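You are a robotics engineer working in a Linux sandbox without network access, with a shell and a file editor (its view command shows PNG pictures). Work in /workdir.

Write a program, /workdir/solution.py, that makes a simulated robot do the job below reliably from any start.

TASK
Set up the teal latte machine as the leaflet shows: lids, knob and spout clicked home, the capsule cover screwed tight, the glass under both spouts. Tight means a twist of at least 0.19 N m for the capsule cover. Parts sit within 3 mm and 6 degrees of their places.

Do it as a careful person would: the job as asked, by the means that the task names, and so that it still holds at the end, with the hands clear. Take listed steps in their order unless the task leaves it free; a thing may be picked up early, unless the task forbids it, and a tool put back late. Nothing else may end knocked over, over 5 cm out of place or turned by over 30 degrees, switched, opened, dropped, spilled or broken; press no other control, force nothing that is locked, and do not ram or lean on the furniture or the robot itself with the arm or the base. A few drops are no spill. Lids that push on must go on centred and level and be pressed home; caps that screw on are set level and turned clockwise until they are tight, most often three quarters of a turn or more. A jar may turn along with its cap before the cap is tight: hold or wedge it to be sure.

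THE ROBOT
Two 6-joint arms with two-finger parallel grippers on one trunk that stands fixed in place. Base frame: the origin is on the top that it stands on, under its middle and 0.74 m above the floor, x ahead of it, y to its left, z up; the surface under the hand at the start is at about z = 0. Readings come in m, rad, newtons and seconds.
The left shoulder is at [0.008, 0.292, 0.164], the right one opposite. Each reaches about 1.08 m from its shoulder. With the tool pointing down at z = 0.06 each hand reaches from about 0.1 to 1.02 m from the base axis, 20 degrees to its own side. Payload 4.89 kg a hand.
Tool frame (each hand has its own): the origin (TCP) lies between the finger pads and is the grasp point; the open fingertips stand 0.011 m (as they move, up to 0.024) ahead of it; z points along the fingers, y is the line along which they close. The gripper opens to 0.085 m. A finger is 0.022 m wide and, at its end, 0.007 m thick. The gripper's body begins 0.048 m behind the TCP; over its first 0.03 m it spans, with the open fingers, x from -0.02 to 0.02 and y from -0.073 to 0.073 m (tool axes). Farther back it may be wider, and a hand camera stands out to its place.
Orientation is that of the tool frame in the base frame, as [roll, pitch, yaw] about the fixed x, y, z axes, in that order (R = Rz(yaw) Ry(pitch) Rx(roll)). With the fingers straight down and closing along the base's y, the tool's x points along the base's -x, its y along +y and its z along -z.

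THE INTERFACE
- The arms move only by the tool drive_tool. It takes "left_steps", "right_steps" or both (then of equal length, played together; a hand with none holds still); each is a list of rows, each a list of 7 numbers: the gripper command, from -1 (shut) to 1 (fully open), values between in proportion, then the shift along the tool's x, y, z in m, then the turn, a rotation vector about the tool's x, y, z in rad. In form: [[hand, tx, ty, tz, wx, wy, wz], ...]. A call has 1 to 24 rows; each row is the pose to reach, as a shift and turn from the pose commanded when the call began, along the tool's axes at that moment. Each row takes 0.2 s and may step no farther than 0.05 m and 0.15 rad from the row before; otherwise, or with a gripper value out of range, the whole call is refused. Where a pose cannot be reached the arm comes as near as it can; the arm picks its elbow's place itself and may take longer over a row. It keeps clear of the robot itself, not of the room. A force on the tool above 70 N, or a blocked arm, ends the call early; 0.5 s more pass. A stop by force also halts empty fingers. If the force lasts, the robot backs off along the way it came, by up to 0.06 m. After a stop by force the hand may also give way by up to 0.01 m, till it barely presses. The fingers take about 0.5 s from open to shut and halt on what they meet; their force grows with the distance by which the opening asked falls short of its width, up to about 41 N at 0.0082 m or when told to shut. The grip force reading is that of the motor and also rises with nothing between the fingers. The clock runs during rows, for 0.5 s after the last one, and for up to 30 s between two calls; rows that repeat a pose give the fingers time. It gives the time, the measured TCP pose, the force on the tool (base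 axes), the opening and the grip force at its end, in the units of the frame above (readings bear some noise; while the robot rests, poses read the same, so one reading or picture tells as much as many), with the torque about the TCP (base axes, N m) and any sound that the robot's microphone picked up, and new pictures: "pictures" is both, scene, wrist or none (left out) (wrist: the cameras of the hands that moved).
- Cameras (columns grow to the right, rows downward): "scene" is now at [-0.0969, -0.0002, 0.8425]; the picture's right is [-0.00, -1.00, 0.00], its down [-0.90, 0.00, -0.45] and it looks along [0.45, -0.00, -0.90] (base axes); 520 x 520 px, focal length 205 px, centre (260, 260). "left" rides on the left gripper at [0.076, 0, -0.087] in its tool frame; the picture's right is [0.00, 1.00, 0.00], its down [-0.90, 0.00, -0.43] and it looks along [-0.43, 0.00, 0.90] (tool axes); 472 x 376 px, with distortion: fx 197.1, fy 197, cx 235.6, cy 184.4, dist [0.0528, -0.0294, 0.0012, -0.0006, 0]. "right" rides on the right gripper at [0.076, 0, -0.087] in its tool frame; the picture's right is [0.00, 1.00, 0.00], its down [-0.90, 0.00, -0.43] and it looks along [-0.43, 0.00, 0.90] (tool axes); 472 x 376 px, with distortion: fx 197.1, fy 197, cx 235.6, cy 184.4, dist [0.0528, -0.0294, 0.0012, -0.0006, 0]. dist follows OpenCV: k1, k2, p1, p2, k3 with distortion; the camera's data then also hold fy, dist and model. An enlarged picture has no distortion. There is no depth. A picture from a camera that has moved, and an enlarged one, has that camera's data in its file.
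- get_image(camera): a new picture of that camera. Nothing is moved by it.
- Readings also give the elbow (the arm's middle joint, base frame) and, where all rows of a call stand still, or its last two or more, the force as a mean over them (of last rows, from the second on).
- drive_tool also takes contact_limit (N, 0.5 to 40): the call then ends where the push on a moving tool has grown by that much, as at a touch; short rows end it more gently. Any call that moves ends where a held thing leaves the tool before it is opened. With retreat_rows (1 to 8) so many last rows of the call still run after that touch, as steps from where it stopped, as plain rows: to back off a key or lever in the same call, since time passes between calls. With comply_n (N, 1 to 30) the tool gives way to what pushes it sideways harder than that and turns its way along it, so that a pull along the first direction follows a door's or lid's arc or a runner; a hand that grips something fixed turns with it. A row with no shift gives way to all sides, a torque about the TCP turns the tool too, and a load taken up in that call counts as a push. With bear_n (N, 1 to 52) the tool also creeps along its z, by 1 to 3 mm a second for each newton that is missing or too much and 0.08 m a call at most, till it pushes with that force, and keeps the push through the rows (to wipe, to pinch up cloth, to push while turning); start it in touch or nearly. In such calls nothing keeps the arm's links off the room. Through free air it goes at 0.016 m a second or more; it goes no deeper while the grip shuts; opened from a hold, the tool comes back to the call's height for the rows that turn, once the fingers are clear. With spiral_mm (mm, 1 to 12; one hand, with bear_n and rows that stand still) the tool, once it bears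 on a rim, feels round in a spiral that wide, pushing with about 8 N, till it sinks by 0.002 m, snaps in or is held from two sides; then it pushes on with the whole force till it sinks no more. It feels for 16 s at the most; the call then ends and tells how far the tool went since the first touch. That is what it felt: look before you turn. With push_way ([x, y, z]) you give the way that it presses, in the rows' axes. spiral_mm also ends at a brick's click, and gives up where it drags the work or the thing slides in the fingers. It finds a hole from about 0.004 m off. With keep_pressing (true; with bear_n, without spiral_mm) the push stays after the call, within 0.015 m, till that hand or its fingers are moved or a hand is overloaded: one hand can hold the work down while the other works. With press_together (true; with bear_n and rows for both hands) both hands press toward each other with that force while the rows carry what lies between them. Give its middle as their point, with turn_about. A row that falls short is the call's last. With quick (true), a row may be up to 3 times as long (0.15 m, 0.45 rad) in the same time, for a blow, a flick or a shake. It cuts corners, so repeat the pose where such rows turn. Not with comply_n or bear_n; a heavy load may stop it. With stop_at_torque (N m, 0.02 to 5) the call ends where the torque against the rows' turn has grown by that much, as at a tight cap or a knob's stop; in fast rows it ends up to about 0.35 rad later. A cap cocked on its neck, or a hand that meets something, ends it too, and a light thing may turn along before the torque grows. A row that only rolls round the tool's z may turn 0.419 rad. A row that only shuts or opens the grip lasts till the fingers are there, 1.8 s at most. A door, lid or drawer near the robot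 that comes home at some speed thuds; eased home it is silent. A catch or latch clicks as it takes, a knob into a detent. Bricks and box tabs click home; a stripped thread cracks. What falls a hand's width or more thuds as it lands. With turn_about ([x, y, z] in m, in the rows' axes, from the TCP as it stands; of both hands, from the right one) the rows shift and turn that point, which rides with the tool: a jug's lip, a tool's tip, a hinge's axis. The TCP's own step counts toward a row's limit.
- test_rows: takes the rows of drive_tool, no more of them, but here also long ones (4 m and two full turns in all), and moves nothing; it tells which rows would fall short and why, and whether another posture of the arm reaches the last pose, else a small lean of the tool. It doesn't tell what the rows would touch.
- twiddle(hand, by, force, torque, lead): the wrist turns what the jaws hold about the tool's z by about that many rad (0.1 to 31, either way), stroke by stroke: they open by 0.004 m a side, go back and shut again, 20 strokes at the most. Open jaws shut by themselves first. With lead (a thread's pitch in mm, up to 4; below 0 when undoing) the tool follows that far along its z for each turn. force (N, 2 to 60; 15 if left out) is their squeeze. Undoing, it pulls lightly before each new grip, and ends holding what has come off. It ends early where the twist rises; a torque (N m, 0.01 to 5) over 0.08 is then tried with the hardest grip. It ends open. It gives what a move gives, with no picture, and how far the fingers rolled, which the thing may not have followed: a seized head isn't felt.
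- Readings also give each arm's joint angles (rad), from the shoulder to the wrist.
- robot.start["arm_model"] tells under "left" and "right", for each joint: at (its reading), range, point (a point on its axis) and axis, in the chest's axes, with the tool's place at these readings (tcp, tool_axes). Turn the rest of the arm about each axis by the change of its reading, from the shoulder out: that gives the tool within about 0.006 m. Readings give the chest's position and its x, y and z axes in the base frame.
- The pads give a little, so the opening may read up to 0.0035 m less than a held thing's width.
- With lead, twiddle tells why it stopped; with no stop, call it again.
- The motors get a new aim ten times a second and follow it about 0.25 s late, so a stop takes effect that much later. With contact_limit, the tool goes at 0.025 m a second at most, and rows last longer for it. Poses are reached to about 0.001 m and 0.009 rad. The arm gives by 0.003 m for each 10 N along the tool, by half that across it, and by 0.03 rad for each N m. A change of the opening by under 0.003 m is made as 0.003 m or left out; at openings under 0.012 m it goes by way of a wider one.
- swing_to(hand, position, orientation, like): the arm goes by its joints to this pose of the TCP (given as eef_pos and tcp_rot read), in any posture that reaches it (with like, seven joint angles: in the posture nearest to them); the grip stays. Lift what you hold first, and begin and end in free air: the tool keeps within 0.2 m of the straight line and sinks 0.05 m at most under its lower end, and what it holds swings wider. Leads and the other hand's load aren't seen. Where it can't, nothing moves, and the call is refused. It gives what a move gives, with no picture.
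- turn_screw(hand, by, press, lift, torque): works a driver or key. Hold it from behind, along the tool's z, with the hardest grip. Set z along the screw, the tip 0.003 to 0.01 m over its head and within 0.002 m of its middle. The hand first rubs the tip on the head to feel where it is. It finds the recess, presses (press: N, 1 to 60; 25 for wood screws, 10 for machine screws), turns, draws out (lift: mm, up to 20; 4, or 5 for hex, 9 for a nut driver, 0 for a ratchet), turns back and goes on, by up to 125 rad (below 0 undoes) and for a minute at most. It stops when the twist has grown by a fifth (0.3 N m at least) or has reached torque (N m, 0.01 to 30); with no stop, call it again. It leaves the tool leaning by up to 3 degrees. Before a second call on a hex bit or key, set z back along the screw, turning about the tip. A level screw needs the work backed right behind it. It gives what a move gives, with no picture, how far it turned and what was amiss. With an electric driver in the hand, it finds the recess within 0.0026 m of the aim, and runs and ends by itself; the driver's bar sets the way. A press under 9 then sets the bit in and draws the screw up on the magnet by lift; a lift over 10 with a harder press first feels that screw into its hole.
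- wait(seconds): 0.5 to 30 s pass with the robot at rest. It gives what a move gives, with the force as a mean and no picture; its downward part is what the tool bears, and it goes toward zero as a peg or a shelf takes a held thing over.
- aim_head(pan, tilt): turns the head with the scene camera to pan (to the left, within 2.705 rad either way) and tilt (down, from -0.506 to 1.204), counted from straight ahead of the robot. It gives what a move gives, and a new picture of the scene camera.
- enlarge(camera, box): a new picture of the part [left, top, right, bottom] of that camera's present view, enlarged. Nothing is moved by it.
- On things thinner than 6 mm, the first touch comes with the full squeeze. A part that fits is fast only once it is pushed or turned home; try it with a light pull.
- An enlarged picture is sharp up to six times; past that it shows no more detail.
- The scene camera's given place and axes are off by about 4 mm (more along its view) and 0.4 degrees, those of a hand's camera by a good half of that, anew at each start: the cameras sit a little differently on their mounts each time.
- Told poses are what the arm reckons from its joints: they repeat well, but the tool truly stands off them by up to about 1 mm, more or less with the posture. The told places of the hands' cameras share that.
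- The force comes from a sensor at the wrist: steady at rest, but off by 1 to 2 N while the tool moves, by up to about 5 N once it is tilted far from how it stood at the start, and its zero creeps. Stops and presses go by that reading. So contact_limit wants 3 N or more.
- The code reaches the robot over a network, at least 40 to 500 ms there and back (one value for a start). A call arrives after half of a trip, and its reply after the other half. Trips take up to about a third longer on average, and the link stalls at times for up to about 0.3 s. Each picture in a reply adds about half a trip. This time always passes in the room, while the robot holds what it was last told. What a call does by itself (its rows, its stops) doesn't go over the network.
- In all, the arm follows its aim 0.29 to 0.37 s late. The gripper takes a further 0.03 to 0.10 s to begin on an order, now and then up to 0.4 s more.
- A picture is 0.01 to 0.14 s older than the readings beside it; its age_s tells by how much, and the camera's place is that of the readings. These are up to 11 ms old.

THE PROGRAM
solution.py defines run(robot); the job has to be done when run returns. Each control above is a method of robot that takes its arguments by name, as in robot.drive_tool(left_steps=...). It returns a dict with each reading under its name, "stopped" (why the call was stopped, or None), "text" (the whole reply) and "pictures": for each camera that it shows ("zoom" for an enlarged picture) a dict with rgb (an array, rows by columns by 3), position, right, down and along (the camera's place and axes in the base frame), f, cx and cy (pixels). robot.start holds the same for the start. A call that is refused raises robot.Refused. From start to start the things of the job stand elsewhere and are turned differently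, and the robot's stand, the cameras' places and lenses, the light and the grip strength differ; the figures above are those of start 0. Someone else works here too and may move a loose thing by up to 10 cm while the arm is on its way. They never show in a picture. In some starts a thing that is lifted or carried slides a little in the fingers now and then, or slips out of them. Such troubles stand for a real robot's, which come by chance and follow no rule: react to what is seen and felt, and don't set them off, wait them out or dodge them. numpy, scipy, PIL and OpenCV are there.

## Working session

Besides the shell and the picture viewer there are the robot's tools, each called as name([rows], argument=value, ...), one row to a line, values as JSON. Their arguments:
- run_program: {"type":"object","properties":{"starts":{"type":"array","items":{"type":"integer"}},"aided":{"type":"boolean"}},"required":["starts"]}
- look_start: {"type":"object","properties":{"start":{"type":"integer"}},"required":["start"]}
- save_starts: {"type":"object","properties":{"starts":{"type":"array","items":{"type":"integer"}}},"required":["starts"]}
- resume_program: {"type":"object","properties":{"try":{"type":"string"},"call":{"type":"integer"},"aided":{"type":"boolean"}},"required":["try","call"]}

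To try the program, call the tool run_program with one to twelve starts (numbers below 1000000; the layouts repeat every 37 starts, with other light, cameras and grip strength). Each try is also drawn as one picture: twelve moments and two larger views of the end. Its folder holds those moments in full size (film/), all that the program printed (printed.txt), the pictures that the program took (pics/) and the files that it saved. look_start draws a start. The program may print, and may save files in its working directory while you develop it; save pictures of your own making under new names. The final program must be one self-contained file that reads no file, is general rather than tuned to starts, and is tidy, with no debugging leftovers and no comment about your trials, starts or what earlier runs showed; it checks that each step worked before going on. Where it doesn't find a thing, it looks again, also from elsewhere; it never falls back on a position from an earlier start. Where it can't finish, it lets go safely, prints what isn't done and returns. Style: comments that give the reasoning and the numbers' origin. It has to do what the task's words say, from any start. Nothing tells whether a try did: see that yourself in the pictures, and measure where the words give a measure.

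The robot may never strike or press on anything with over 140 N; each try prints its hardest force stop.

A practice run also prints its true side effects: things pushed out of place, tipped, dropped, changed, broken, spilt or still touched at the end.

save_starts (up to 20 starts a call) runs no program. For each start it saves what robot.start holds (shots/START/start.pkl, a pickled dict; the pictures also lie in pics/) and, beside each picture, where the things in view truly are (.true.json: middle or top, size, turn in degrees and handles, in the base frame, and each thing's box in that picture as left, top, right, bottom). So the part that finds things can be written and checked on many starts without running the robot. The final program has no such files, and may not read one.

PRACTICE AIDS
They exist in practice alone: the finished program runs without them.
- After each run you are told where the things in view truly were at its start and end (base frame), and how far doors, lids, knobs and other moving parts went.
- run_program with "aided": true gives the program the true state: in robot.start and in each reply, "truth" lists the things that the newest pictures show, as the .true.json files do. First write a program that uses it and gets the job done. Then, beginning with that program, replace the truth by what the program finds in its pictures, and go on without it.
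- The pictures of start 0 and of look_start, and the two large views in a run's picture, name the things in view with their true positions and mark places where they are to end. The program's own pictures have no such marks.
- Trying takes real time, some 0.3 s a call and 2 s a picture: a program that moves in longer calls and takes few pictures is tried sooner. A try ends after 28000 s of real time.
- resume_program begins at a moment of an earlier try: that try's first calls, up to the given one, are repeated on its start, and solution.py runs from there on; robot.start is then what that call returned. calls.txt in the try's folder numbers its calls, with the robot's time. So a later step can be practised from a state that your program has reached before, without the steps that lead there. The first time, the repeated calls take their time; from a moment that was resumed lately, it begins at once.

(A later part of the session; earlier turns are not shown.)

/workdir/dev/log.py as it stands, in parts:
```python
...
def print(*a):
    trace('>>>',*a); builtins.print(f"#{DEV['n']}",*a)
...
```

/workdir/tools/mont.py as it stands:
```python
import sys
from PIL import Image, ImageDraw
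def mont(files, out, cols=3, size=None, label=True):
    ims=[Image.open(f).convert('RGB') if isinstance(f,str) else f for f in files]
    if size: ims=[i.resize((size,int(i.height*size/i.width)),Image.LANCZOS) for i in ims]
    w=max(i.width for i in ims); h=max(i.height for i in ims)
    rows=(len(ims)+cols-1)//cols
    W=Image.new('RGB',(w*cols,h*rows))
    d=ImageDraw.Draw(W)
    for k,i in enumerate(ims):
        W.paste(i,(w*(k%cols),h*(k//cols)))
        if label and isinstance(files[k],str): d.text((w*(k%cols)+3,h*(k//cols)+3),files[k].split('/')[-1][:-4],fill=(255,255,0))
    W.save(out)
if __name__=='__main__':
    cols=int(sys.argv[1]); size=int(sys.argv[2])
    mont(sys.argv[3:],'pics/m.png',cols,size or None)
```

run_program(starts=[30,31,32,33,34,35,36,1000,1013,1027])

```text
start 30: the program ran to its end; ended at 1156 s after 661 calls; force stops 0; side effects: none; picture: runs/043_start30/film.png
truly, at the start (base frame, m): teal latte machine middle [0.411, 0.05, 0.092], turned -87.0 degrees; small drip tray middle [0.37, 0.441, 0.012], turned -171.0 degrees; drip grid middle [0.324, 0.294, 0.007], turned -4.0 degrees; tall water tank middle [0.452, 0.259, 0.07], turned -88.0 degrees; purple coffee capsule middle [0.231, -0.337, 0.013], turned -38.0 degrees; short milk container middle [0.361, -0.252, 0.048], turned 176.0 degrees; suction tube middle [0.272, -0.227, 0.069], turned -88.0 degrees; latte glass middle [0.088, 0.265, 0.038], turned -157.0 degrees; water tank lid middle [0.561, 0.335, 0.013], turned 149.0 degrees; capsule cover middle [0.245, 0.099, 0.023], turned 33.0 degrees; frothing lid middle [0.492, -0.338, 0.015], turned -131.0 degrees; froth knob middle [0.177, -0.018, 0.011], turned 152.0 degrees; milk spout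 middle [0.27, -0.154, 0.038], turned -88.0 degrees; leaflet middle [0.624, 0.03, 0.233], turned -90.0 degrees; letter d middle [0.443, -0.446, 0.038], turned -90.0 degrees; letter e middle [0.443, -0.492, 0.038], turned -90.0 degrees
truly, at the end (base frame, m): teal latte machine middle [0.411, 0.049, 0.092], turned -87.0 degrees; small drip tray middle [0.366, 0.044, 0.02], turned 93.0 degrees; drip grid middle [0.365, 0.044, 0.033], turned -87.0 degrees; tall water tank middle [0.427, 0.141, 0.082], turned -87.0 degrees; short milk container middle [0.372, -0.048, 0.06], turned 93.0 degrees; suction tube middle [0.377, -0.062, 0.083], turned -57.0 degrees; latte glass middle [0.364, 0.045, 0.078], turned 66.0 degrees; water tank lid middle [0.427, 0.141, 0.159], turned 93.0 degrees; capsule cover middle [0.436, 0.048, 0.198], turned -126.0 degrees; frothing lid middle [0.372, -0.048, 0.116], turned -87.0 degrees; froth knob middle [0.377, -0.062, 0.142], turned 133.0 degrees; milk spout middle [0.356, 0.002, 0.134], turned -87.0 degrees; leaflet middle [0.624, 0.03, 0.233], turned -90.0 degrees; letter d middle [0.443, -0.446, 0.038], turned -90.0 degrees; letter h middle [0.387, -0.446, 0.038], turned -90.0 degrees; letter e middle [0.443, -0.492, 0.038], turned -90.0 degrees
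Trouble: the capsule cover has slipped out of the fingers.
Trouble: the milk container has slipped out of the fingers.
Trouble: the frothing lid has slipped out of the fingers.
The latte machine is set up.

start 31: the program ran to its end; ended at 1735 s after 841 calls; force stops 0; side effects: none; picture: runs/043_start31/film.png
truly, at the start (base frame, m): teal latte machine middle [0.359, -0.071, 0.092], turned -90.0 degrees; small drip tray middle [0.174, 0.032, 0.012], turned -89.0 degrees; drip grid middle [0.081, 0.122, 0.007], turned 176.0 degrees; tall water tank middle [0.457, 0.232, 0.07], turned -104.0 degrees; short milk container middle [0.372, -0.285, 0.048], turned -100.0 degrees; suction tube middle [0.211, -0.21, 0.069], turned -64.0 degrees; latte glass middle [0.146, 0.27, 0.038], turned -114.0 degrees; water tank lid middle [0.26, 0.263, 0.013], turned 175.0 degrees; capsule cover middle [0.087, -0.128, 0.023], turned -32.0 degrees; frothing lid middle [0.338, -0.429, 0.015], turned 84.0 degrees; froth knob middle [0.285, -0.293, 0.011], turned -96.0 degrees; milk spout middle [0.178, -0.145, 0.038], turned -64.0 degrees; leaflet middle [0.573, -0.081, 0.233], turned -90.0 degrees; letter d middle [0.393, -0.546, 0.038], turned -90.0 degrees; letter e middle [0.393, -0.592, 0.038], turned -90.0 degrees
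truly, at the end (base frame, m): teal latte machine middle [0.359, -0.071, 0.092], turned -90.0 degrees; small drip tray middle [0.313, -0.074, 0.02], turned 90.0 degrees; drip grid middle [0.312, -0.075, 0.033], turned -90.0 degrees; tall water tank middle [0.379, 0.019, 0.082], turned -90.0 degrees; short milk container middle [0.314, -0.165, 0.06], turned 90.0 degrees; latte glass middle [0.293, -0.077, 0.064], turned 35.0 degrees; water tank lid middle [0.379, 0.019, 0.159], turned -90.0 degrees; capsule cover middle [0.384, -0.074, 0.198], turned 142.0 degrees; frothing lid middle [0.314, -0.165, 0.116], turned -90.0 degrees; froth knob middle [0.318, -0.179, 0.142], turned -50.0 degrees; milk spout middle [0.301, -0.115, 0.134], turned -91.0 degrees; leaflet middle [0.573, -0.081, 0.233], turned -90.0 degrees; letter d middle [0.393, -0.546, 0.038], turned -90.0 degrees; letter h middle [0.337, -0.546, 0.038], turned -90.0 degrees
Trouble: the right hand fell short of its goal.
Trouble: the glass does not sit in its place.
Trouble: the glass is nowhere to be seen.
Trouble: the glass is nowhere to be seen.
Trouble: the glass is nowhere to be seen.
Giving up: the glass could not be fitted.
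Not fitted: glass.

start 32: the program ran to its end; ended at 1349 s after 795 calls; force stops 0; side effects: none; picture: runs/043_start32/film.png
truly, at the start (base frame, m): teal latte machine middle [0.409, -0.06, 0.092], turned -91.0 degrees; small drip tray middle [0.447, 0.31, 0.012], turned -165.0 degrees; drip grid middle [0.151, 0.202, 0.007], turned 37.0 degrees; tall water tank middle [0.346, 0.161, 0.07], turned -16.0 degrees; purple coffee capsule middle [0.213, -0.18, 0.013], turned -135.0 degrees; short milk container middle [0.565, -0.352, 0.048], turned -3.0 degrees; suction tube middle [0.348, -0.351, 0.069], turned -76.0 degrees; latte glass middle [0.532, 0.208, 0.038], turned 42.0 degrees; water tank lid middle [0.157, -0.029, 0.013], turned 111.0 degrees; capsule cover middle [0.264, 0.264, 0.023], turned 23.0 degrees; frothing lid middle [0.435, -0.388, 0.015], turned -59.0 degrees; froth knob middle [0.239, -0.301, 0.011], turned 96.0 degrees; milk spout middle [0.33, -0.281, 0.038], turned -76.0 degrees; leaflet middle [0.624, -0.07, 0.233], turned -90.0 degrees; drying block middle [0.337, -0.306, 0.018], turned -76.0 degrees; letter d middle [0.443, -0.546, 0.038], turned -90.0 degrees
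truly, at the end (base frame, m): teal latte machine middle [0.409, -0.06, 0.092], turned -91.0 degrees; small drip tray middle [0.364, -0.062, 0.02], turned 89.0 degrees; drip grid middle [0.364, -0.062, 0.033], turned -91.0 degrees; tall water tank middle [0.431, 0.03, 0.082], turned 89.0 degrees; purple coffee capsule middle [0.434, -0.064, 0.188], turned -136.0 degrees; short milk container middle [0.364, -0.155, 0.06], turned 89.0 degrees; suction tube middle [0.367, -0.169, 0.083], turned -16.0 degrees; latte glass middle [0.363, -0.061, 0.078], turned 56.0 degrees; water tank lid middle [0.431, 0.03, 0.159], turned 89.0 degrees; capsule cover middle [0.434, -0.064, 0.198], turned 172.0 degrees; frothing lid middle [0.364, -0.155, 0.116], turned -91.0 degrees; froth knob middle [0.368, -0.169, 0.142], turned 89.0 degrees; milk spout middle [0.351, -0.105, 0.134], turned -91.0 degrees; leaflet middle [0.624, -0.07, 0.233], turned -90.0 degrees; drying block middle [0.336, -0.306, 0.018], turned -76.0 degrees; letter d middle [0.443, -0.546, 0.038], turned -90.0 degrees
The froth knob is fast, but the pictures do not show it squarely in its place.
The latte machine is set up.

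start 33: the program ran to its end; ended at 309 s after 132 calls; force stops 0; side effects: none; picture: runs/043_start33/film.png
truly, at the start (base frame, m): teal latte machine middle [0.34, -0.016, 0.092], turned -90.0 degrees; small drip tray middle [0.317, 0.217, 0.012], turned -19.0 degrees; drip grid middle [0.198, 0.05, 0.007], turned -12.0 degrees; tall water tank middle [0.57, 0.25, 0.07], turned -13.0 degrees; purple coffee capsule middle [0.124, 0.157, 0.013], turned 176.0 degrees; short milk container middle [0.398, -0.22, 0.048], turned 20.0 degrees; suction tube middle [0.201, -0.202, 0.069], turned -94.0 degrees; latte glass middle [0.416, 0.265, 0.038], turned -34.0 degrees; water tank lid middle [0.293, 0.331, 0.013], turned -64.0 degrees; capsule cover middle [0.054, -0.118, 0.023], turned 81.0 degrees; frothing lid middle [0.178, -0.291, 0.015], turned -40.0 degrees; froth knob middle [0.279, -0.239, 0.011], turned 82.0 degrees; milk spout middle [0.207, -0.13, 0.038], turned -94.0 degrees; leaflet middle [0.578, -0.019, 0.233], turned -91.0 degrees; letter d middle [0.393, -0.496, 0.038], turned -90.0 degrees; letter e middle [0.393, -0.542, 0.038], turned -90.0 degrees
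truly, at the end (base frame, m): teal latte machine middle [0.34, -0.016, 0.092], turned -90.0 degrees; small drip tray middle [0.295, -0.02, 0.02], turned -90.0 degrees; drip grid middle [0.294, -0.019, 0.033], turned -90.0 degrees; tall water tank middle [0.57, 0.25, 0.07], turned -13.0 degrees; purple coffee capsule middle [0.124, 0.157, 0.013], turned 176.0 degrees; short milk container middle [0.398, -0.22, 0.048], turned 20.0 degrees; suction tube middle [0.201, -0.202, 0.069], turned -94.0 degrees; latte glass middle [0.416, 0.265, 0.038], turned -34.0 degrees; water tank lid middle [0.293, 0.331, 0.013], turned -64.0 degrees; capsule cover middle [0.054, -0.118, 0.023], turned 81.0 degrees; frothing lid middle [0.178, -0.291, 0.015], turned -40.0 degrees; froth knob middle [0.279, -0.239, 0.011], turned 82.0 degrees; milk spout middle [0.207, -0.13, 0.038], turned -94.0 degrees; leaflet middle [0.578, -0.019, 0.233], turned -91.0 degrees; letter d middle [0.393, -0.496, 0.038], turned -90.0 degrees; letter h middle [0.337, -0.496, 0.038], turned -90.0 degrees
Giving up: the water tank could not be fitted.
Not fitted: water tank, tank lid, capsule, capsule cover, milk container, frothing lid, suction tube, froth knob, milk spout, glass.

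start 34: the program ran to its end; ended at 1238 s after 688 calls; force stops 0; side effects: none; picture: runs/043_start34/film.png
truly, at the start (base frame, m): teal latte machine middle [0.408, 0.029, 0.092], turned -90.0 degrees; small drip tray middle [0.164, 0.05, 0.012], turned 89.0 degrees; drip grid middle [0.138, 0.142, 0.007], turned 96.0 degrees; tall water tank middle [0.537, 0.391, 0.07], turned 132.0 degrees; purple coffee capsule middle [0.258, -0.192, 0.013], turned -85.0 degrees; short milk container middle [0.167, -0.163, 0.048], turned -114.0 degrees; suction tube middle [0.368, -0.287, 0.069], turned -103.0 degrees; latte glass middle [0.374, 0.402, 0.038], turned 167.0 degrees; water tank lid middle [0.333, 0.263, 0.013], turned 9.0 degrees; capsule cover middle [0.237, 0.202, 0.023], turned -96.0 degrees; frothing lid middle [0.299, -0.386, 0.015], turned -27.0 degrees; froth knob middle [0.263, -0.049, 0.011], turned 139.0 degrees; milk spout middle [0.383, -0.216, 0.038], turned -103.0 degrees; leaflet middle [0.624, 0.03, 0.233], turned -90.0 degrees; drying block middle [0.378, -0.241, 0.018], turned -103.0 degrees
truly, at the end (base frame, m): teal latte machine middle [0.408, 0.029, 0.092], turned -91.0 degrees; small drip tray middle [0.363, 0.026, 0.02], turned -90.0 degrees; drip grid middle [0.363, 0.026, 0.033], turned -90.0 degrees; tall water tank middle [0.429, 0.119, 0.082], turned 89.0 degrees; short milk container middle [0.363, -0.066, 0.06], turned 90.0 degrees; latte glass middle [0.362, 0.026, 0.078], turned -19.0 degrees; water tank lid middle [0.429, 0.119, 0.159], turned -91.0 degrees; capsule cover middle [0.433, 0.026, 0.198], turned 50.0 degrees; frothing lid middle [0.363, -0.066, 0.116], turned -90.0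 degrees; froth knob middle [0.367, -0.08, 0.142], turned 139.0 degrees; milk spout middle [0.35, -0.016, 0.134], turned -91.0 degrees; leaflet middle [0.624, 0.03, 0.233], turned -90.0 degrees; drying block middle [0.378, -0.241, 0.018], turned -103.0 degrees; letter d middle [0.443, -0.446, 0.038], turned -90.0 degrees; letter h middle [0.387, -0.446, 0.038], turned -90.0 degrees; letter e middle [0.443, -0.492, 0.038], turned -90.0 degrees
The latte machine is set up.

start 35: the program ran to its end; ended at 1288 s after 599 calls; force stops 0; side effects: none; picture: runs/043_start35/film.png
truly, at the start (base frame, m): teal latte machine middle [0.306, 0.048, 0.092], turned -83.0 degrees; small drip tray middle [0.278, 0.255, 0.012], turned -95.0 degrees; drip grid middle [0.079, 0.149, 0.007], turned 77.0 degrees; tall water tank middle [0.306, 0.404, 0.07], turned -78.0 degrees; purple coffee capsule middle [0.227, -0.2, 0.013], turned 82.0 degrees; short milk container middle [0.416, -0.252, 0.048], turned 90.0 degrees; suction tube middle [0.152, -0.243, 0.069], turned -95.0 degrees; latte glass middle [0.174, 0.382, 0.038], turned 19.0 degrees; water tank lid middle [0.417, 0.296, 0.013], turned -30.0 degrees; capsule cover middle [0.145, -0.027, 0.023], turned 28.0 degrees; frothing lid middle [0.303, -0.343, 0.015], turned 5.0 degrees; froth knob middle [0.335, -0.177, 0.011], turned -6.0 degrees; milk spout middle [0.158, -0.171, 0.038], turned -95.0 degrees; leaflet middle [0.524, 0.03, 0.233], turned -90.0 degrees; letter d middle [0.343, -0.446, 0.038], turned -90.0 degrees; letter e middle [0.343, -0.492, 0.038], turned -90.0 degrees
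truly, at the end (base frame, m): teal latte machine middle [0.305, 0.048, 0.092], turned -83.0 degrees; small drip tray middle [0.26, 0.039, 0.02], turned -83.0 degrees; drip grid middle [0.26, 0.039, 0.033], turned -84.0 degrees; tall water tank middle [0.315, 0.141, 0.082], turned 97.0 degrees; purple coffee capsule middle [0.331, 0.048, 0.188], turned 54.0 degrees; short milk container middle [0.272, -0.051, 0.06], turned -84.0 degrees; suction tube middle [0.278, -0.064, 0.083], turned -8.0 degrees; latte glass middle [0.259, 0.039, 0.078], turned -169.0 degrees; water tank lid middle [0.315, 0.141, 0.159], turned -83.0 degrees; capsule cover middle [0.331, 0.048, 0.198], turned 134.0 degrees; frothing lid middle [0.272, -0.051, 0.116], turned -84.0 degrees; froth knob middle [0.278, -0.065, 0.142], turned 45.0 degrees; milk spout middle [0.254, -0.003, 0.134], turned -84.0 degrees; leaflet middle [0.524, 0.03, 0.233], turned -90.0 degrees; letter d middle [0.343, -0.446, 0.038], turned -90.0 degrees; letter h middle [0.287, -0.446, 0.038], turned -90.0 degrees
Trouble: the drip grid does not show where it was.
The latte machine is set up.

start 36: the program ran to its end; ended at 1034 s after 569 calls; force stops 0; side effects: none; picture: runs/043_start36/film.png
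truly, at the start (base frame, m): teal latte machine middle [0.403, 0.035, 0.092], turned -91.0 degrees; small drip tray middle [0.299, 0.465, 0.012], turned -17.0 degrees; drip grid middle [0.166, -0.014, 0.007], turned 89.0 degrees; tall water tank middle [0.245, 0.145, 0.07], turned -175.0 degrees; purple coffee capsule middle [0.29, 0.297, 0.013], turned 168.0 degrees; short milk container middle [0.442, -0.193, 0.048], turned 122.0 degrees; suction tube middle [0.318, -0.235, 0.069], turned -66.0 degrees; latte glass middle [0.204, 0.391, 0.038], turned 13.0 degrees; water tank lid middle [0.395, 0.265, 0.013], turned 131.0 degrees; capsule cover middle [0.154, -0.132, 0.023], turned 11.0 degrees; frothing lid middle [0.408, -0.299, 0.015], turned 150.0 degrees; froth knob middle [0.139, -0.21, 0.011], turned -87.0 degrees; milk spout middle [0.289, -0.169, 0.038], turned -66.0 degrees; leaflet middle [0.625, 0.038, 0.233], turned -88.0 degrees; letter d middle [0.443, -0.446, 0.038], turned -90.0 degrees; letter e middle [0.443, -0.492, 0.038], turned -90.0 degrees
truly, at the end (base frame, m): teal latte machine middle [0.403, 0.035, 0.092], turned -91.0 degrees; small drip tray middle [0.357, 0.032, 0.02], turned -91.0 degrees; drip grid middle [0.357, 0.032, 0.033], turned -91.0 degrees; tall water tank middle [0.423, 0.125, 0.082], turned 89.0 degrees; purple coffee capsule middle [0.428, 0.033, 0.188], turned -164.0 degrees; short milk container middle [0.357, -0.059, 0.06], turned -91.0 degrees; suction tube middle [0.361, -0.073, 0.083], turned -30.0 degrees; latte glass middle [0.356, 0.032, 0.078], turned -173.0 degrees; water tank lid middle [0.423, 0.125, 0.159], turned 89.0 degrees; capsule cover middle [0.428, 0.032, 0.198], turned -116.0 degrees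; frothing lid middle [0.357, -0.059, 0.116], turned -91.0 degrees; froth knob middle [0.361, -0.073, 0.142], turned -102.0 degrees; milk spout middle [0.345, -0.008, 0.134], turned -91.0 degrees; leaflet middle [0.625, 0.038, 0.233], turned -88.0 degrees; letter d middle [0.443, -0.446, 0.038], turned -90.0 degrees; letter h middle [0.387, -0.446, 0.038], turned -90.0 degrees
Trouble: the capsule does not show where it was.
The latte machine is set up.

start 1000: the program ran to its end; ended at 1004 s after 538 calls; force stops 0; side effects: none; picture: runs/043_start1000/film.png
truly, at the start (base frame, m): teal latte machine middle [0.397, -0.015, 0.092], turned -91.0 degrees; small drip tray middle [0.4, 0.21, 0.012], turned 13.0 degrees; drip grid middle [0.138, 0.123, 0.007], turned -12.0 degrees; tall water tank middle [0.337, 0.421, 0.07], turned 115.0 degrees; purple coffee capsule middle [0.449, -0.221, 0.013], turned -43.0 degrees; short milk container middle [0.242, -0.334, 0.048], turned -25.0 degrees; suction tube middle [0.342, -0.299, 0.069], turned -86.0 degrees; latte glass middle [0.223, 0.138, 0.038], turned 163.0 degrees; water tank lid middle [0.509, 0.303, 0.013], turned -126.0 degrees; capsule cover middle [0.265, 0.239, 0.023], turned 126.0 degrees; frothing lid middle [0.221, -0.078, 0.015], turned -42.0 degrees; froth knob middle [0.344, -0.417, 0.011], turned -25.0 degrees; milk spout middle [0.337, -0.227, 0.038], turned -86.0 degrees; leaflet middle [0.624, -0.02, 0.233], turned -90.0 degrees; drying block middle [0.339, -0.252, 0.018], turned -86.0 degrees
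truly, at the end (base frame, m): teal latte machine middle [0.397, -0.015, 0.092], turned -91.0 degrees; small drip tray middle [0.352, -0.018, 0.02], turned -91.0 degrees; drip grid middle [0.351, -0.018, 0.033], turned -91.0 degrees; tall water tank middle [0.418, 0.076, 0.082], turned -91.0 degrees; short milk container middle [0.351, -0.11, 0.06], turned -91.0 degrees; suction tube middle [0.355, -0.124, 0.083], turned -46.0 degrees; latte glass middle [0.35, -0.018, 0.078], turned -79.0 degrees; water tank lid middle [0.418, 0.076, 0.159], turned 89.0 degrees; capsule cover middle [0.422, -0.019, 0.198], turned -54.0 degrees; frothing lid middle [0.351, -0.11, 0.116], turned -91.0 degrees; froth knob middle [0.355, -0.124, 0.142], turned 24.0 degrees; milk spout middle [0.339, -0.059, 0.134], turned -91.0 degrees; leaflet middle [0.624, -0.02, 0.233], turned -90.0 degrees; drying block middle [0.339, -0.252, 0.018], turned -86.0 degrees; letter d middle [0.443, -0.496, 0.038], turned -90.0 degrees; letter h middle [0.387, -0.496, 0.038], turned -90.0 degrees
The latte machine is set up.

start 1013: the program ran to its end; ended at 1066 s after 572 calls; force stops 0; side effects: none; picture: runs/043_start1013/film.png
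truly, at the start (base frame, m): teal latte machine middle [0.404, 0.038, 0.092], turned -92.0 degrees; small drip tray middle [0.249, 0.165, 0.012], turned 81.0 degrees; drip grid middle [0.132, 0.225, 0.007], turned -32.0 degrees; tall water tank middle [0.408, 0.258, 0.07], turned -176.0 degrees; purple coffee capsule middle [0.245, -0.074, 0.013], turned -40.0 degrees; short milk container middle [0.178, -0.237, 0.048], turned 2.0 degrees; suction tube middle [0.419, -0.281, 0.069], turned -93.0 degrees; latte glass middle [0.546, 0.365, 0.038], turned -177.0 degrees; water tank lid middle [0.297, 0.297, 0.013], turned -173.0 degrees; capsule cover middle [0.163, -0.001, 0.023], turned 158.0 degrees; frothing lid middle [0.509, -0.285, 0.015], turned 38.0 degrees; froth knob middle [0.136, -0.119, 0.011], turned 130.0 degrees; milk spout middle [0.423, -0.208, 0.038], turned -93.0 degrees; leaflet middle [0.622, 0.037, 0.233], turned -92.0 degrees; drying block middle [0.422, -0.234, 0.018], turned -93.0 degrees; letter d middle [0.443, -0.446, 0.038], turned -90.0 degrees
truly, at the end (base frame, m): teal latte machine middle [0.404, 0.038, 0.092], turned -92.0 degrees; small drip tray middle [0.359, 0.036, 0.02], turned -92.0 degrees; drip grid middle [0.359, 0.036, 0.033], turned -92.0 degrees; tall water tank middle [0.427, 0.129, 0.082], turned 88.0 degrees; short milk container middle [0.357, -0.055, 0.06], turned -92.0 degrees; suction tube middle [0.36, -0.069, 0.083], turned -47.0 degrees; latte glass middle [0.358, 0.036, 0.078], turned -149.0 degrees; water tank lid middle [0.427, 0.129, 0.159], turned -91.0 degrees; capsule cover middle [0.429, 0.034, 0.198], turned -116.0 degrees; frothing lid middle [0.357, -0.055, 0.116], turned -92.0 degrees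; froth knob middle [0.36, -0.069, 0.142], turned 167.0 degrees; milk spout middle [0.345, -0.004, 0.134], turned -90.0 degrees; leaflet middle [0.622, 0.037, 0.233], turned -92.0 degrees; drying block middle [0.422, -0.234, 0.018], turned -93.0 degrees; letter d middle [0.443, -0.446, 0.038], turned -90.0 degrees; letter h middle [0.387, -0.446, 0.038], turned -90.0 degrees
The latte machine is set up.

start 1027: the program ran to its end; ended at 1078 s after 488 calls; force stops 0; side effects: none; picture: runs/043_start1027/film.png
truly, at the start (base frame, m): teal latte machine middle [0.385, -0.057, 0.092], turned -94.0 degrees; small drip tray middle [0.213, 0.148, 0.012], turned 64.0 degrees; drip grid middle [0.162, -0.028, 0.007], turned -122.0 degrees; tall water tank middle [0.419, 0.236, 0.07], turned -102.0 degrees; purple coffee capsule middle [0.187, -0.106, 0.013], turned 1.0 degrees; short milk container middle [0.217, -0.183, 0.048], turned 154.0 degrees; suction tube middle [0.323, -0.341, 0.069], turned -87.0 degrees; latte glass middle [0.105, 0.279, 0.038], turned 55.0 degrees; water tank lid middle [0.447, 0.399, 0.013], turned 110.0 degrees; capsule cover middle [0.182, -0.288, 0.023], turned 101.0 degrees; frothing lid middle [0.334, -0.423, 0.015], turned 166.0 degrees; froth knob middle [0.479, -0.312, 0.011], turned 96.0 degrees; milk spout middle [0.319, -0.269, 0.038], turned -87.0 degrees; leaflet middle [0.626, -0.074, 0.233], turned -91.0 degrees; drying block middle [0.321, -0.295, 0.018], turned -87.0 degrees; letter d middle [0.443, -0.546, 0.038], turned -90.0 degrees
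truly, at the end (base frame, m): teal latte machine middle [0.385, -0.057, 0.092], turned -94.0 degrees; small drip tray middle [0.34, -0.056, 0.02], turned 86.0 degrees; drip grid middle [0.34, -0.056, 0.033], turned 86.0 degrees; tall water tank middle [0.411, 0.033, 0.082], turned -94.0 degrees; purple coffee capsule middle [0.41, -0.062, 0.188], turned 22.0 degrees; short milk container middle [0.334, -0.148, 0.06], turned 86.0 degrees; suction tube middle [0.337, -0.162, 0.083], turned -34.0 degrees; latte glass middle [0.339, -0.056, 0.078], turned -99.0 degrees; water tank lid middle [0.411, 0.033, 0.159], turned -94.0 degrees; capsule cover middle [0.409, -0.061, 0.198], turned 50.0 degrees; frothing lid middle [0.334, -0.148, 0.116], turned -94.0 degrees; froth knob middle [0.337, -0.163, 0.142], turned 122.0 degrees; milk spout middle [0.325, -0.097, 0.134], turned -95.0 degrees; leaflet middle [0.626, -0.074, 0.233], turned -91.0 degrees; drying block middle [0.321, -0.295, 0.018], turned -87.0 degrees; letter d middle [0.443, -0.546, 0.038], turned -90.0 degrees
The latte machine is set up.
```

```bash
cd /workdir; md5sum solution.py; ls runs/043_start31/pics | grep png | wc -l; awk '{print}' runs/043_start31/calls.txt | sed -n 500,680p | awk '{printf "%s:%s:%s ", $1,$2,substr($4,1,1)}'; echo; ls runs/043_start31/film
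```

```text
d6c85bba1a30bdcc4599224fe818bc00  solution.py
365
500:913.4:d 501:913.5:e 502:913.9:e 503:917.2:d 504:918.4:d 505:919.7:d 506:921.0:d 507:922.2:d 508:924.5:d 509:924.5:e 510:926.6:d 511:927.9:d 512:929.2:d 513:930.5:d 514:931.8:d 515:933.0:d 516:935.4:d 517:935.4:e 518:937.5:d 519:938.8:d 520:940.0:d 521:941.3:d 522:943.7:d 523:943.7:e 524:945.7:d 525:947.0:d 526:948.3:d 527:949.5:d 528:950.8:d 529:952.1:d 530:954.3:d 531:954.3:e 532:956.3:d 533:957.6:d 534:958.9:d 535:961.1:d 536:961.1:e 537:963.2:d 538:964.6:d 539:965.8:d 540:967.1:d 541:968.4:d 542:969.6:d 543:971.8:d 544:971.9:e 545:973.9:d 546:975.1:d 547:976.4:d 548:977.7:d 549:978.9:d 550:980.2:d 551:982.6:d 552:982.7:e 553:984.8:d 554:986.1:d 555:987.5:d 556:988.8:d 557:990.0:d 558:991.3:d 559:993.7:d 560:993.7:e 561:995.8:d 562:997.1:d 563:998.4:d 564:999.6:d 565:1001.8:d 566:1001.9:e 567:1003.9:d 568:1005.1:d 569:1006.5:d 570:1007.8:d 571:1009.0:d 572:1010.3:d 573:1014.2:d 574:1015.9:d 575:1017.5:d 576:1019.2:d 577:1020.9:d 578:1022.6:d 579:1025.0:d 580:1025.1:e 581:1025.6:e 582:1025.8:e 583:1026.0:e 584:1032.7:d 585:1032.8:e 586:1045.1:d 587:1046.4:d 588:1046.4:e 589:1048.1:d 590:1051.2:d 591:1051.3:e 592:1053.0:d 593:1055.5:d 594:1055.6:e 595:1056.1:e 596:1059.8:d 597:1062.0:d 598:1062.1:e 599:1066.8:d 600:1071.4:d 601:1079.5:d 602:1079.5:e 603:1080.0:e 604:1082.4:d 605:1086.6:d 606:1087.9:d 607:1089.1:d 608:1090.4:d 609:1091.7:d 610:1093.8:d 611:1095.0:d 612:1097.5:d 613:1097.5:e 614:1103.8:d 615:1105.1:d 616:1105.1:e 617:1105.6:e 618:1105.8:e 619:1105.9:e 620:1110.6:d 621:1110.6:e 622:1114.6:d 623:1114.7:e 624:1114.8:e 625:1114.9:e 626:1115.0:e 627:1115.1:e 628:1115.2:e 629:1115.3:e 630:1119.8:d 631:1119.8:e 632:1124.1:d 633:1124.2:e 634:1128.5:d 635:1131.8:d 636:1131.9:e 637:1135.4:d 638:1141.0:d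 639:1142.6:d 640:1142.7:e 641:1148.2:d 642:1148.3:e 643:1151.5:d 644:1156.8:d 645:1156.8:e 646:1162.3:d 647:1167.9:d 648:1169.6:d 649:1169.6:e 650:1175.3:d 651:1176.9:d 652:1179.9:d 653:1180.0:e 654:1183.2:d 655:1187.8:d 656:1187.8:e 657:1193.5:d 658:1195.2:d 659:1195.2:e 660:1198.4:d 661:1198.4:e 662:1203.9:d 663:1204.0:e 664:1209.6:d 665:1211.3:d 666:1216.6:d 667:1216.7:e 668:1221.0:d 669:1221.1:e 670:1226.8:d 671:1226.8:e 672:1232.7:d 673:1234.3:d 674:1234.5:e 675:1234.7:e 676:1234.9:e 677:1237.7:e 678:1237.8:e 679:1237.9:e 680:1238.0:e 
00_0s.png
01_56s.png
02_117s.png
03_180s.png
04_257s.png
05_420s.png
06_584s.png
07_895s.png
08_1046s.png
09_1227s.png
10_1531s.png
11_1735s.png
```

View /workdir/runs/043_start31/film.png

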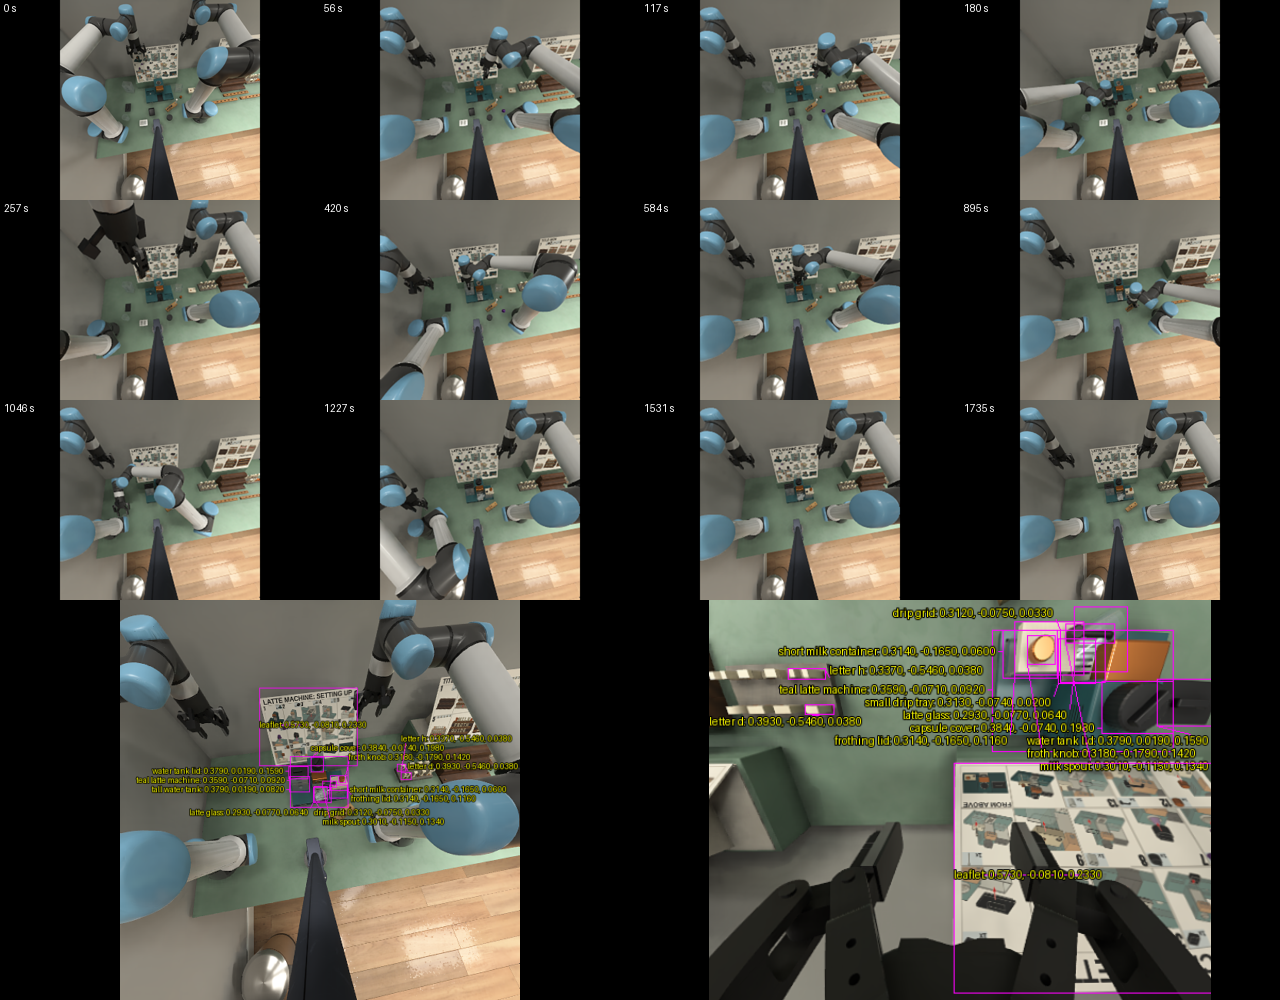

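View /workdir/runs/043_start33/film.png

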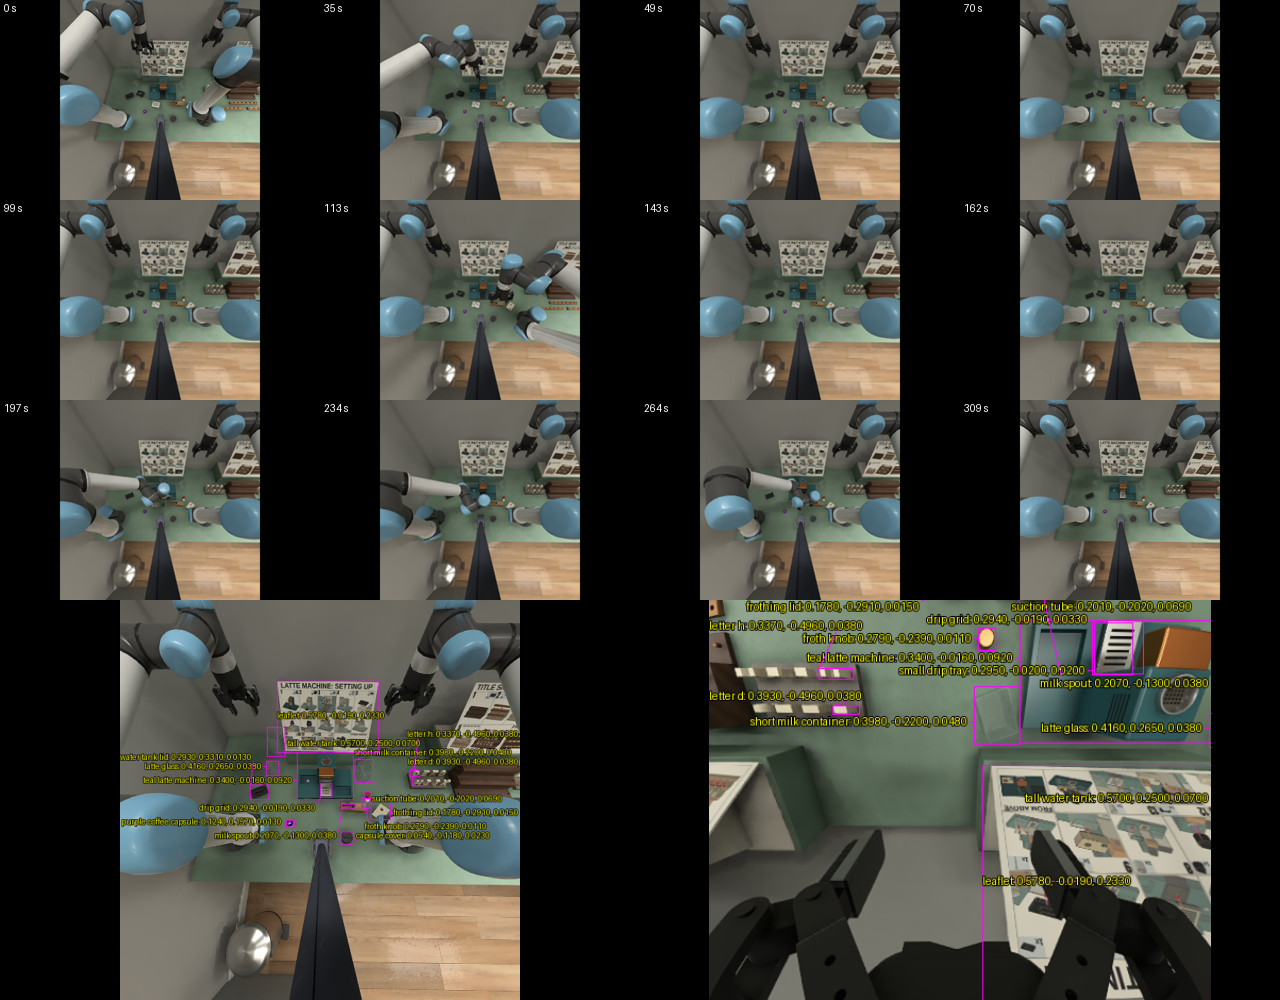

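```bash
cd /workdir && python3 - <<'EOF'
import glob,json
calls=[l.split() for l in open('runs/043_start31/calls.txt') if l[0].isdigit()]
en=[c for c in calls if c[3]=='enlarge']
pics=sorted(glob.glob('runs/043_start31/pics/*.png'),key=lambda f:int(f.split('/')[-1].split('_')[0]))
print(len(en),len(pics),pics[:3])
off=len(pics)-len(en)
sel=[]
for c,p in zip(en,pics[off:]):
    if 578<=int(c[0])<=622: print(c[0],p.split('/')[-1],[round(v,3) for v in json.load(open(p[:-3]+'json'))['position']]); sel.append(p)
open('/tmp/sel.txt','w').write(' '.join(sel))
EOF
python3 tools/mont.py 5 310 $(cat /tmp/sel.txt)
```

```text
362 365 ['runs/043_start31/pics/000_scene.png', 'runs/043_start31/pics/000_left.png', 'runs/043_start31/pics/000_right.png']
580 630_zoom.png [0.305, -0.212, 0.292]
581 631_zoom.png [-0.099, -0.01, 0.841]
582 632_zoom.png [0.305, -0.212, 0.292]
583 633_zoom.png [-0.099, -0.01, 0.841]
585 635_zoom.png [0.199, -0.074, 0.289]
588 639_zoom.png [0.202, 0.273, 0.226]
591 642_zoom.png [0.202, 0.272, 0.171]
594 645_zoom.png [0.201, 0.272, 0.224]
595 646_zoom.png [-0.099, -0.01, 0.841]
598 649_zoom.png [-0.099, -0.01, 0.841]
602 653_zoom.png [0.195, -0.034, 0.216]
603 654_zoom.png [0.195, -0.034, 0.216]
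613 664_zoom.png [0.244, -0.004, 0.233]
616 668_zoom.png [0.165, -0.074, 0.28]
617 669_zoom.png [0.165, -0.074, 0.28]
618 670_zoom.png [-0.099, -0.01, 0.841]
619 671_zoom.png [-0.099, -0.01, 0.841]
621 673_zoom.png [0.087, -0.076, 0.385]
```

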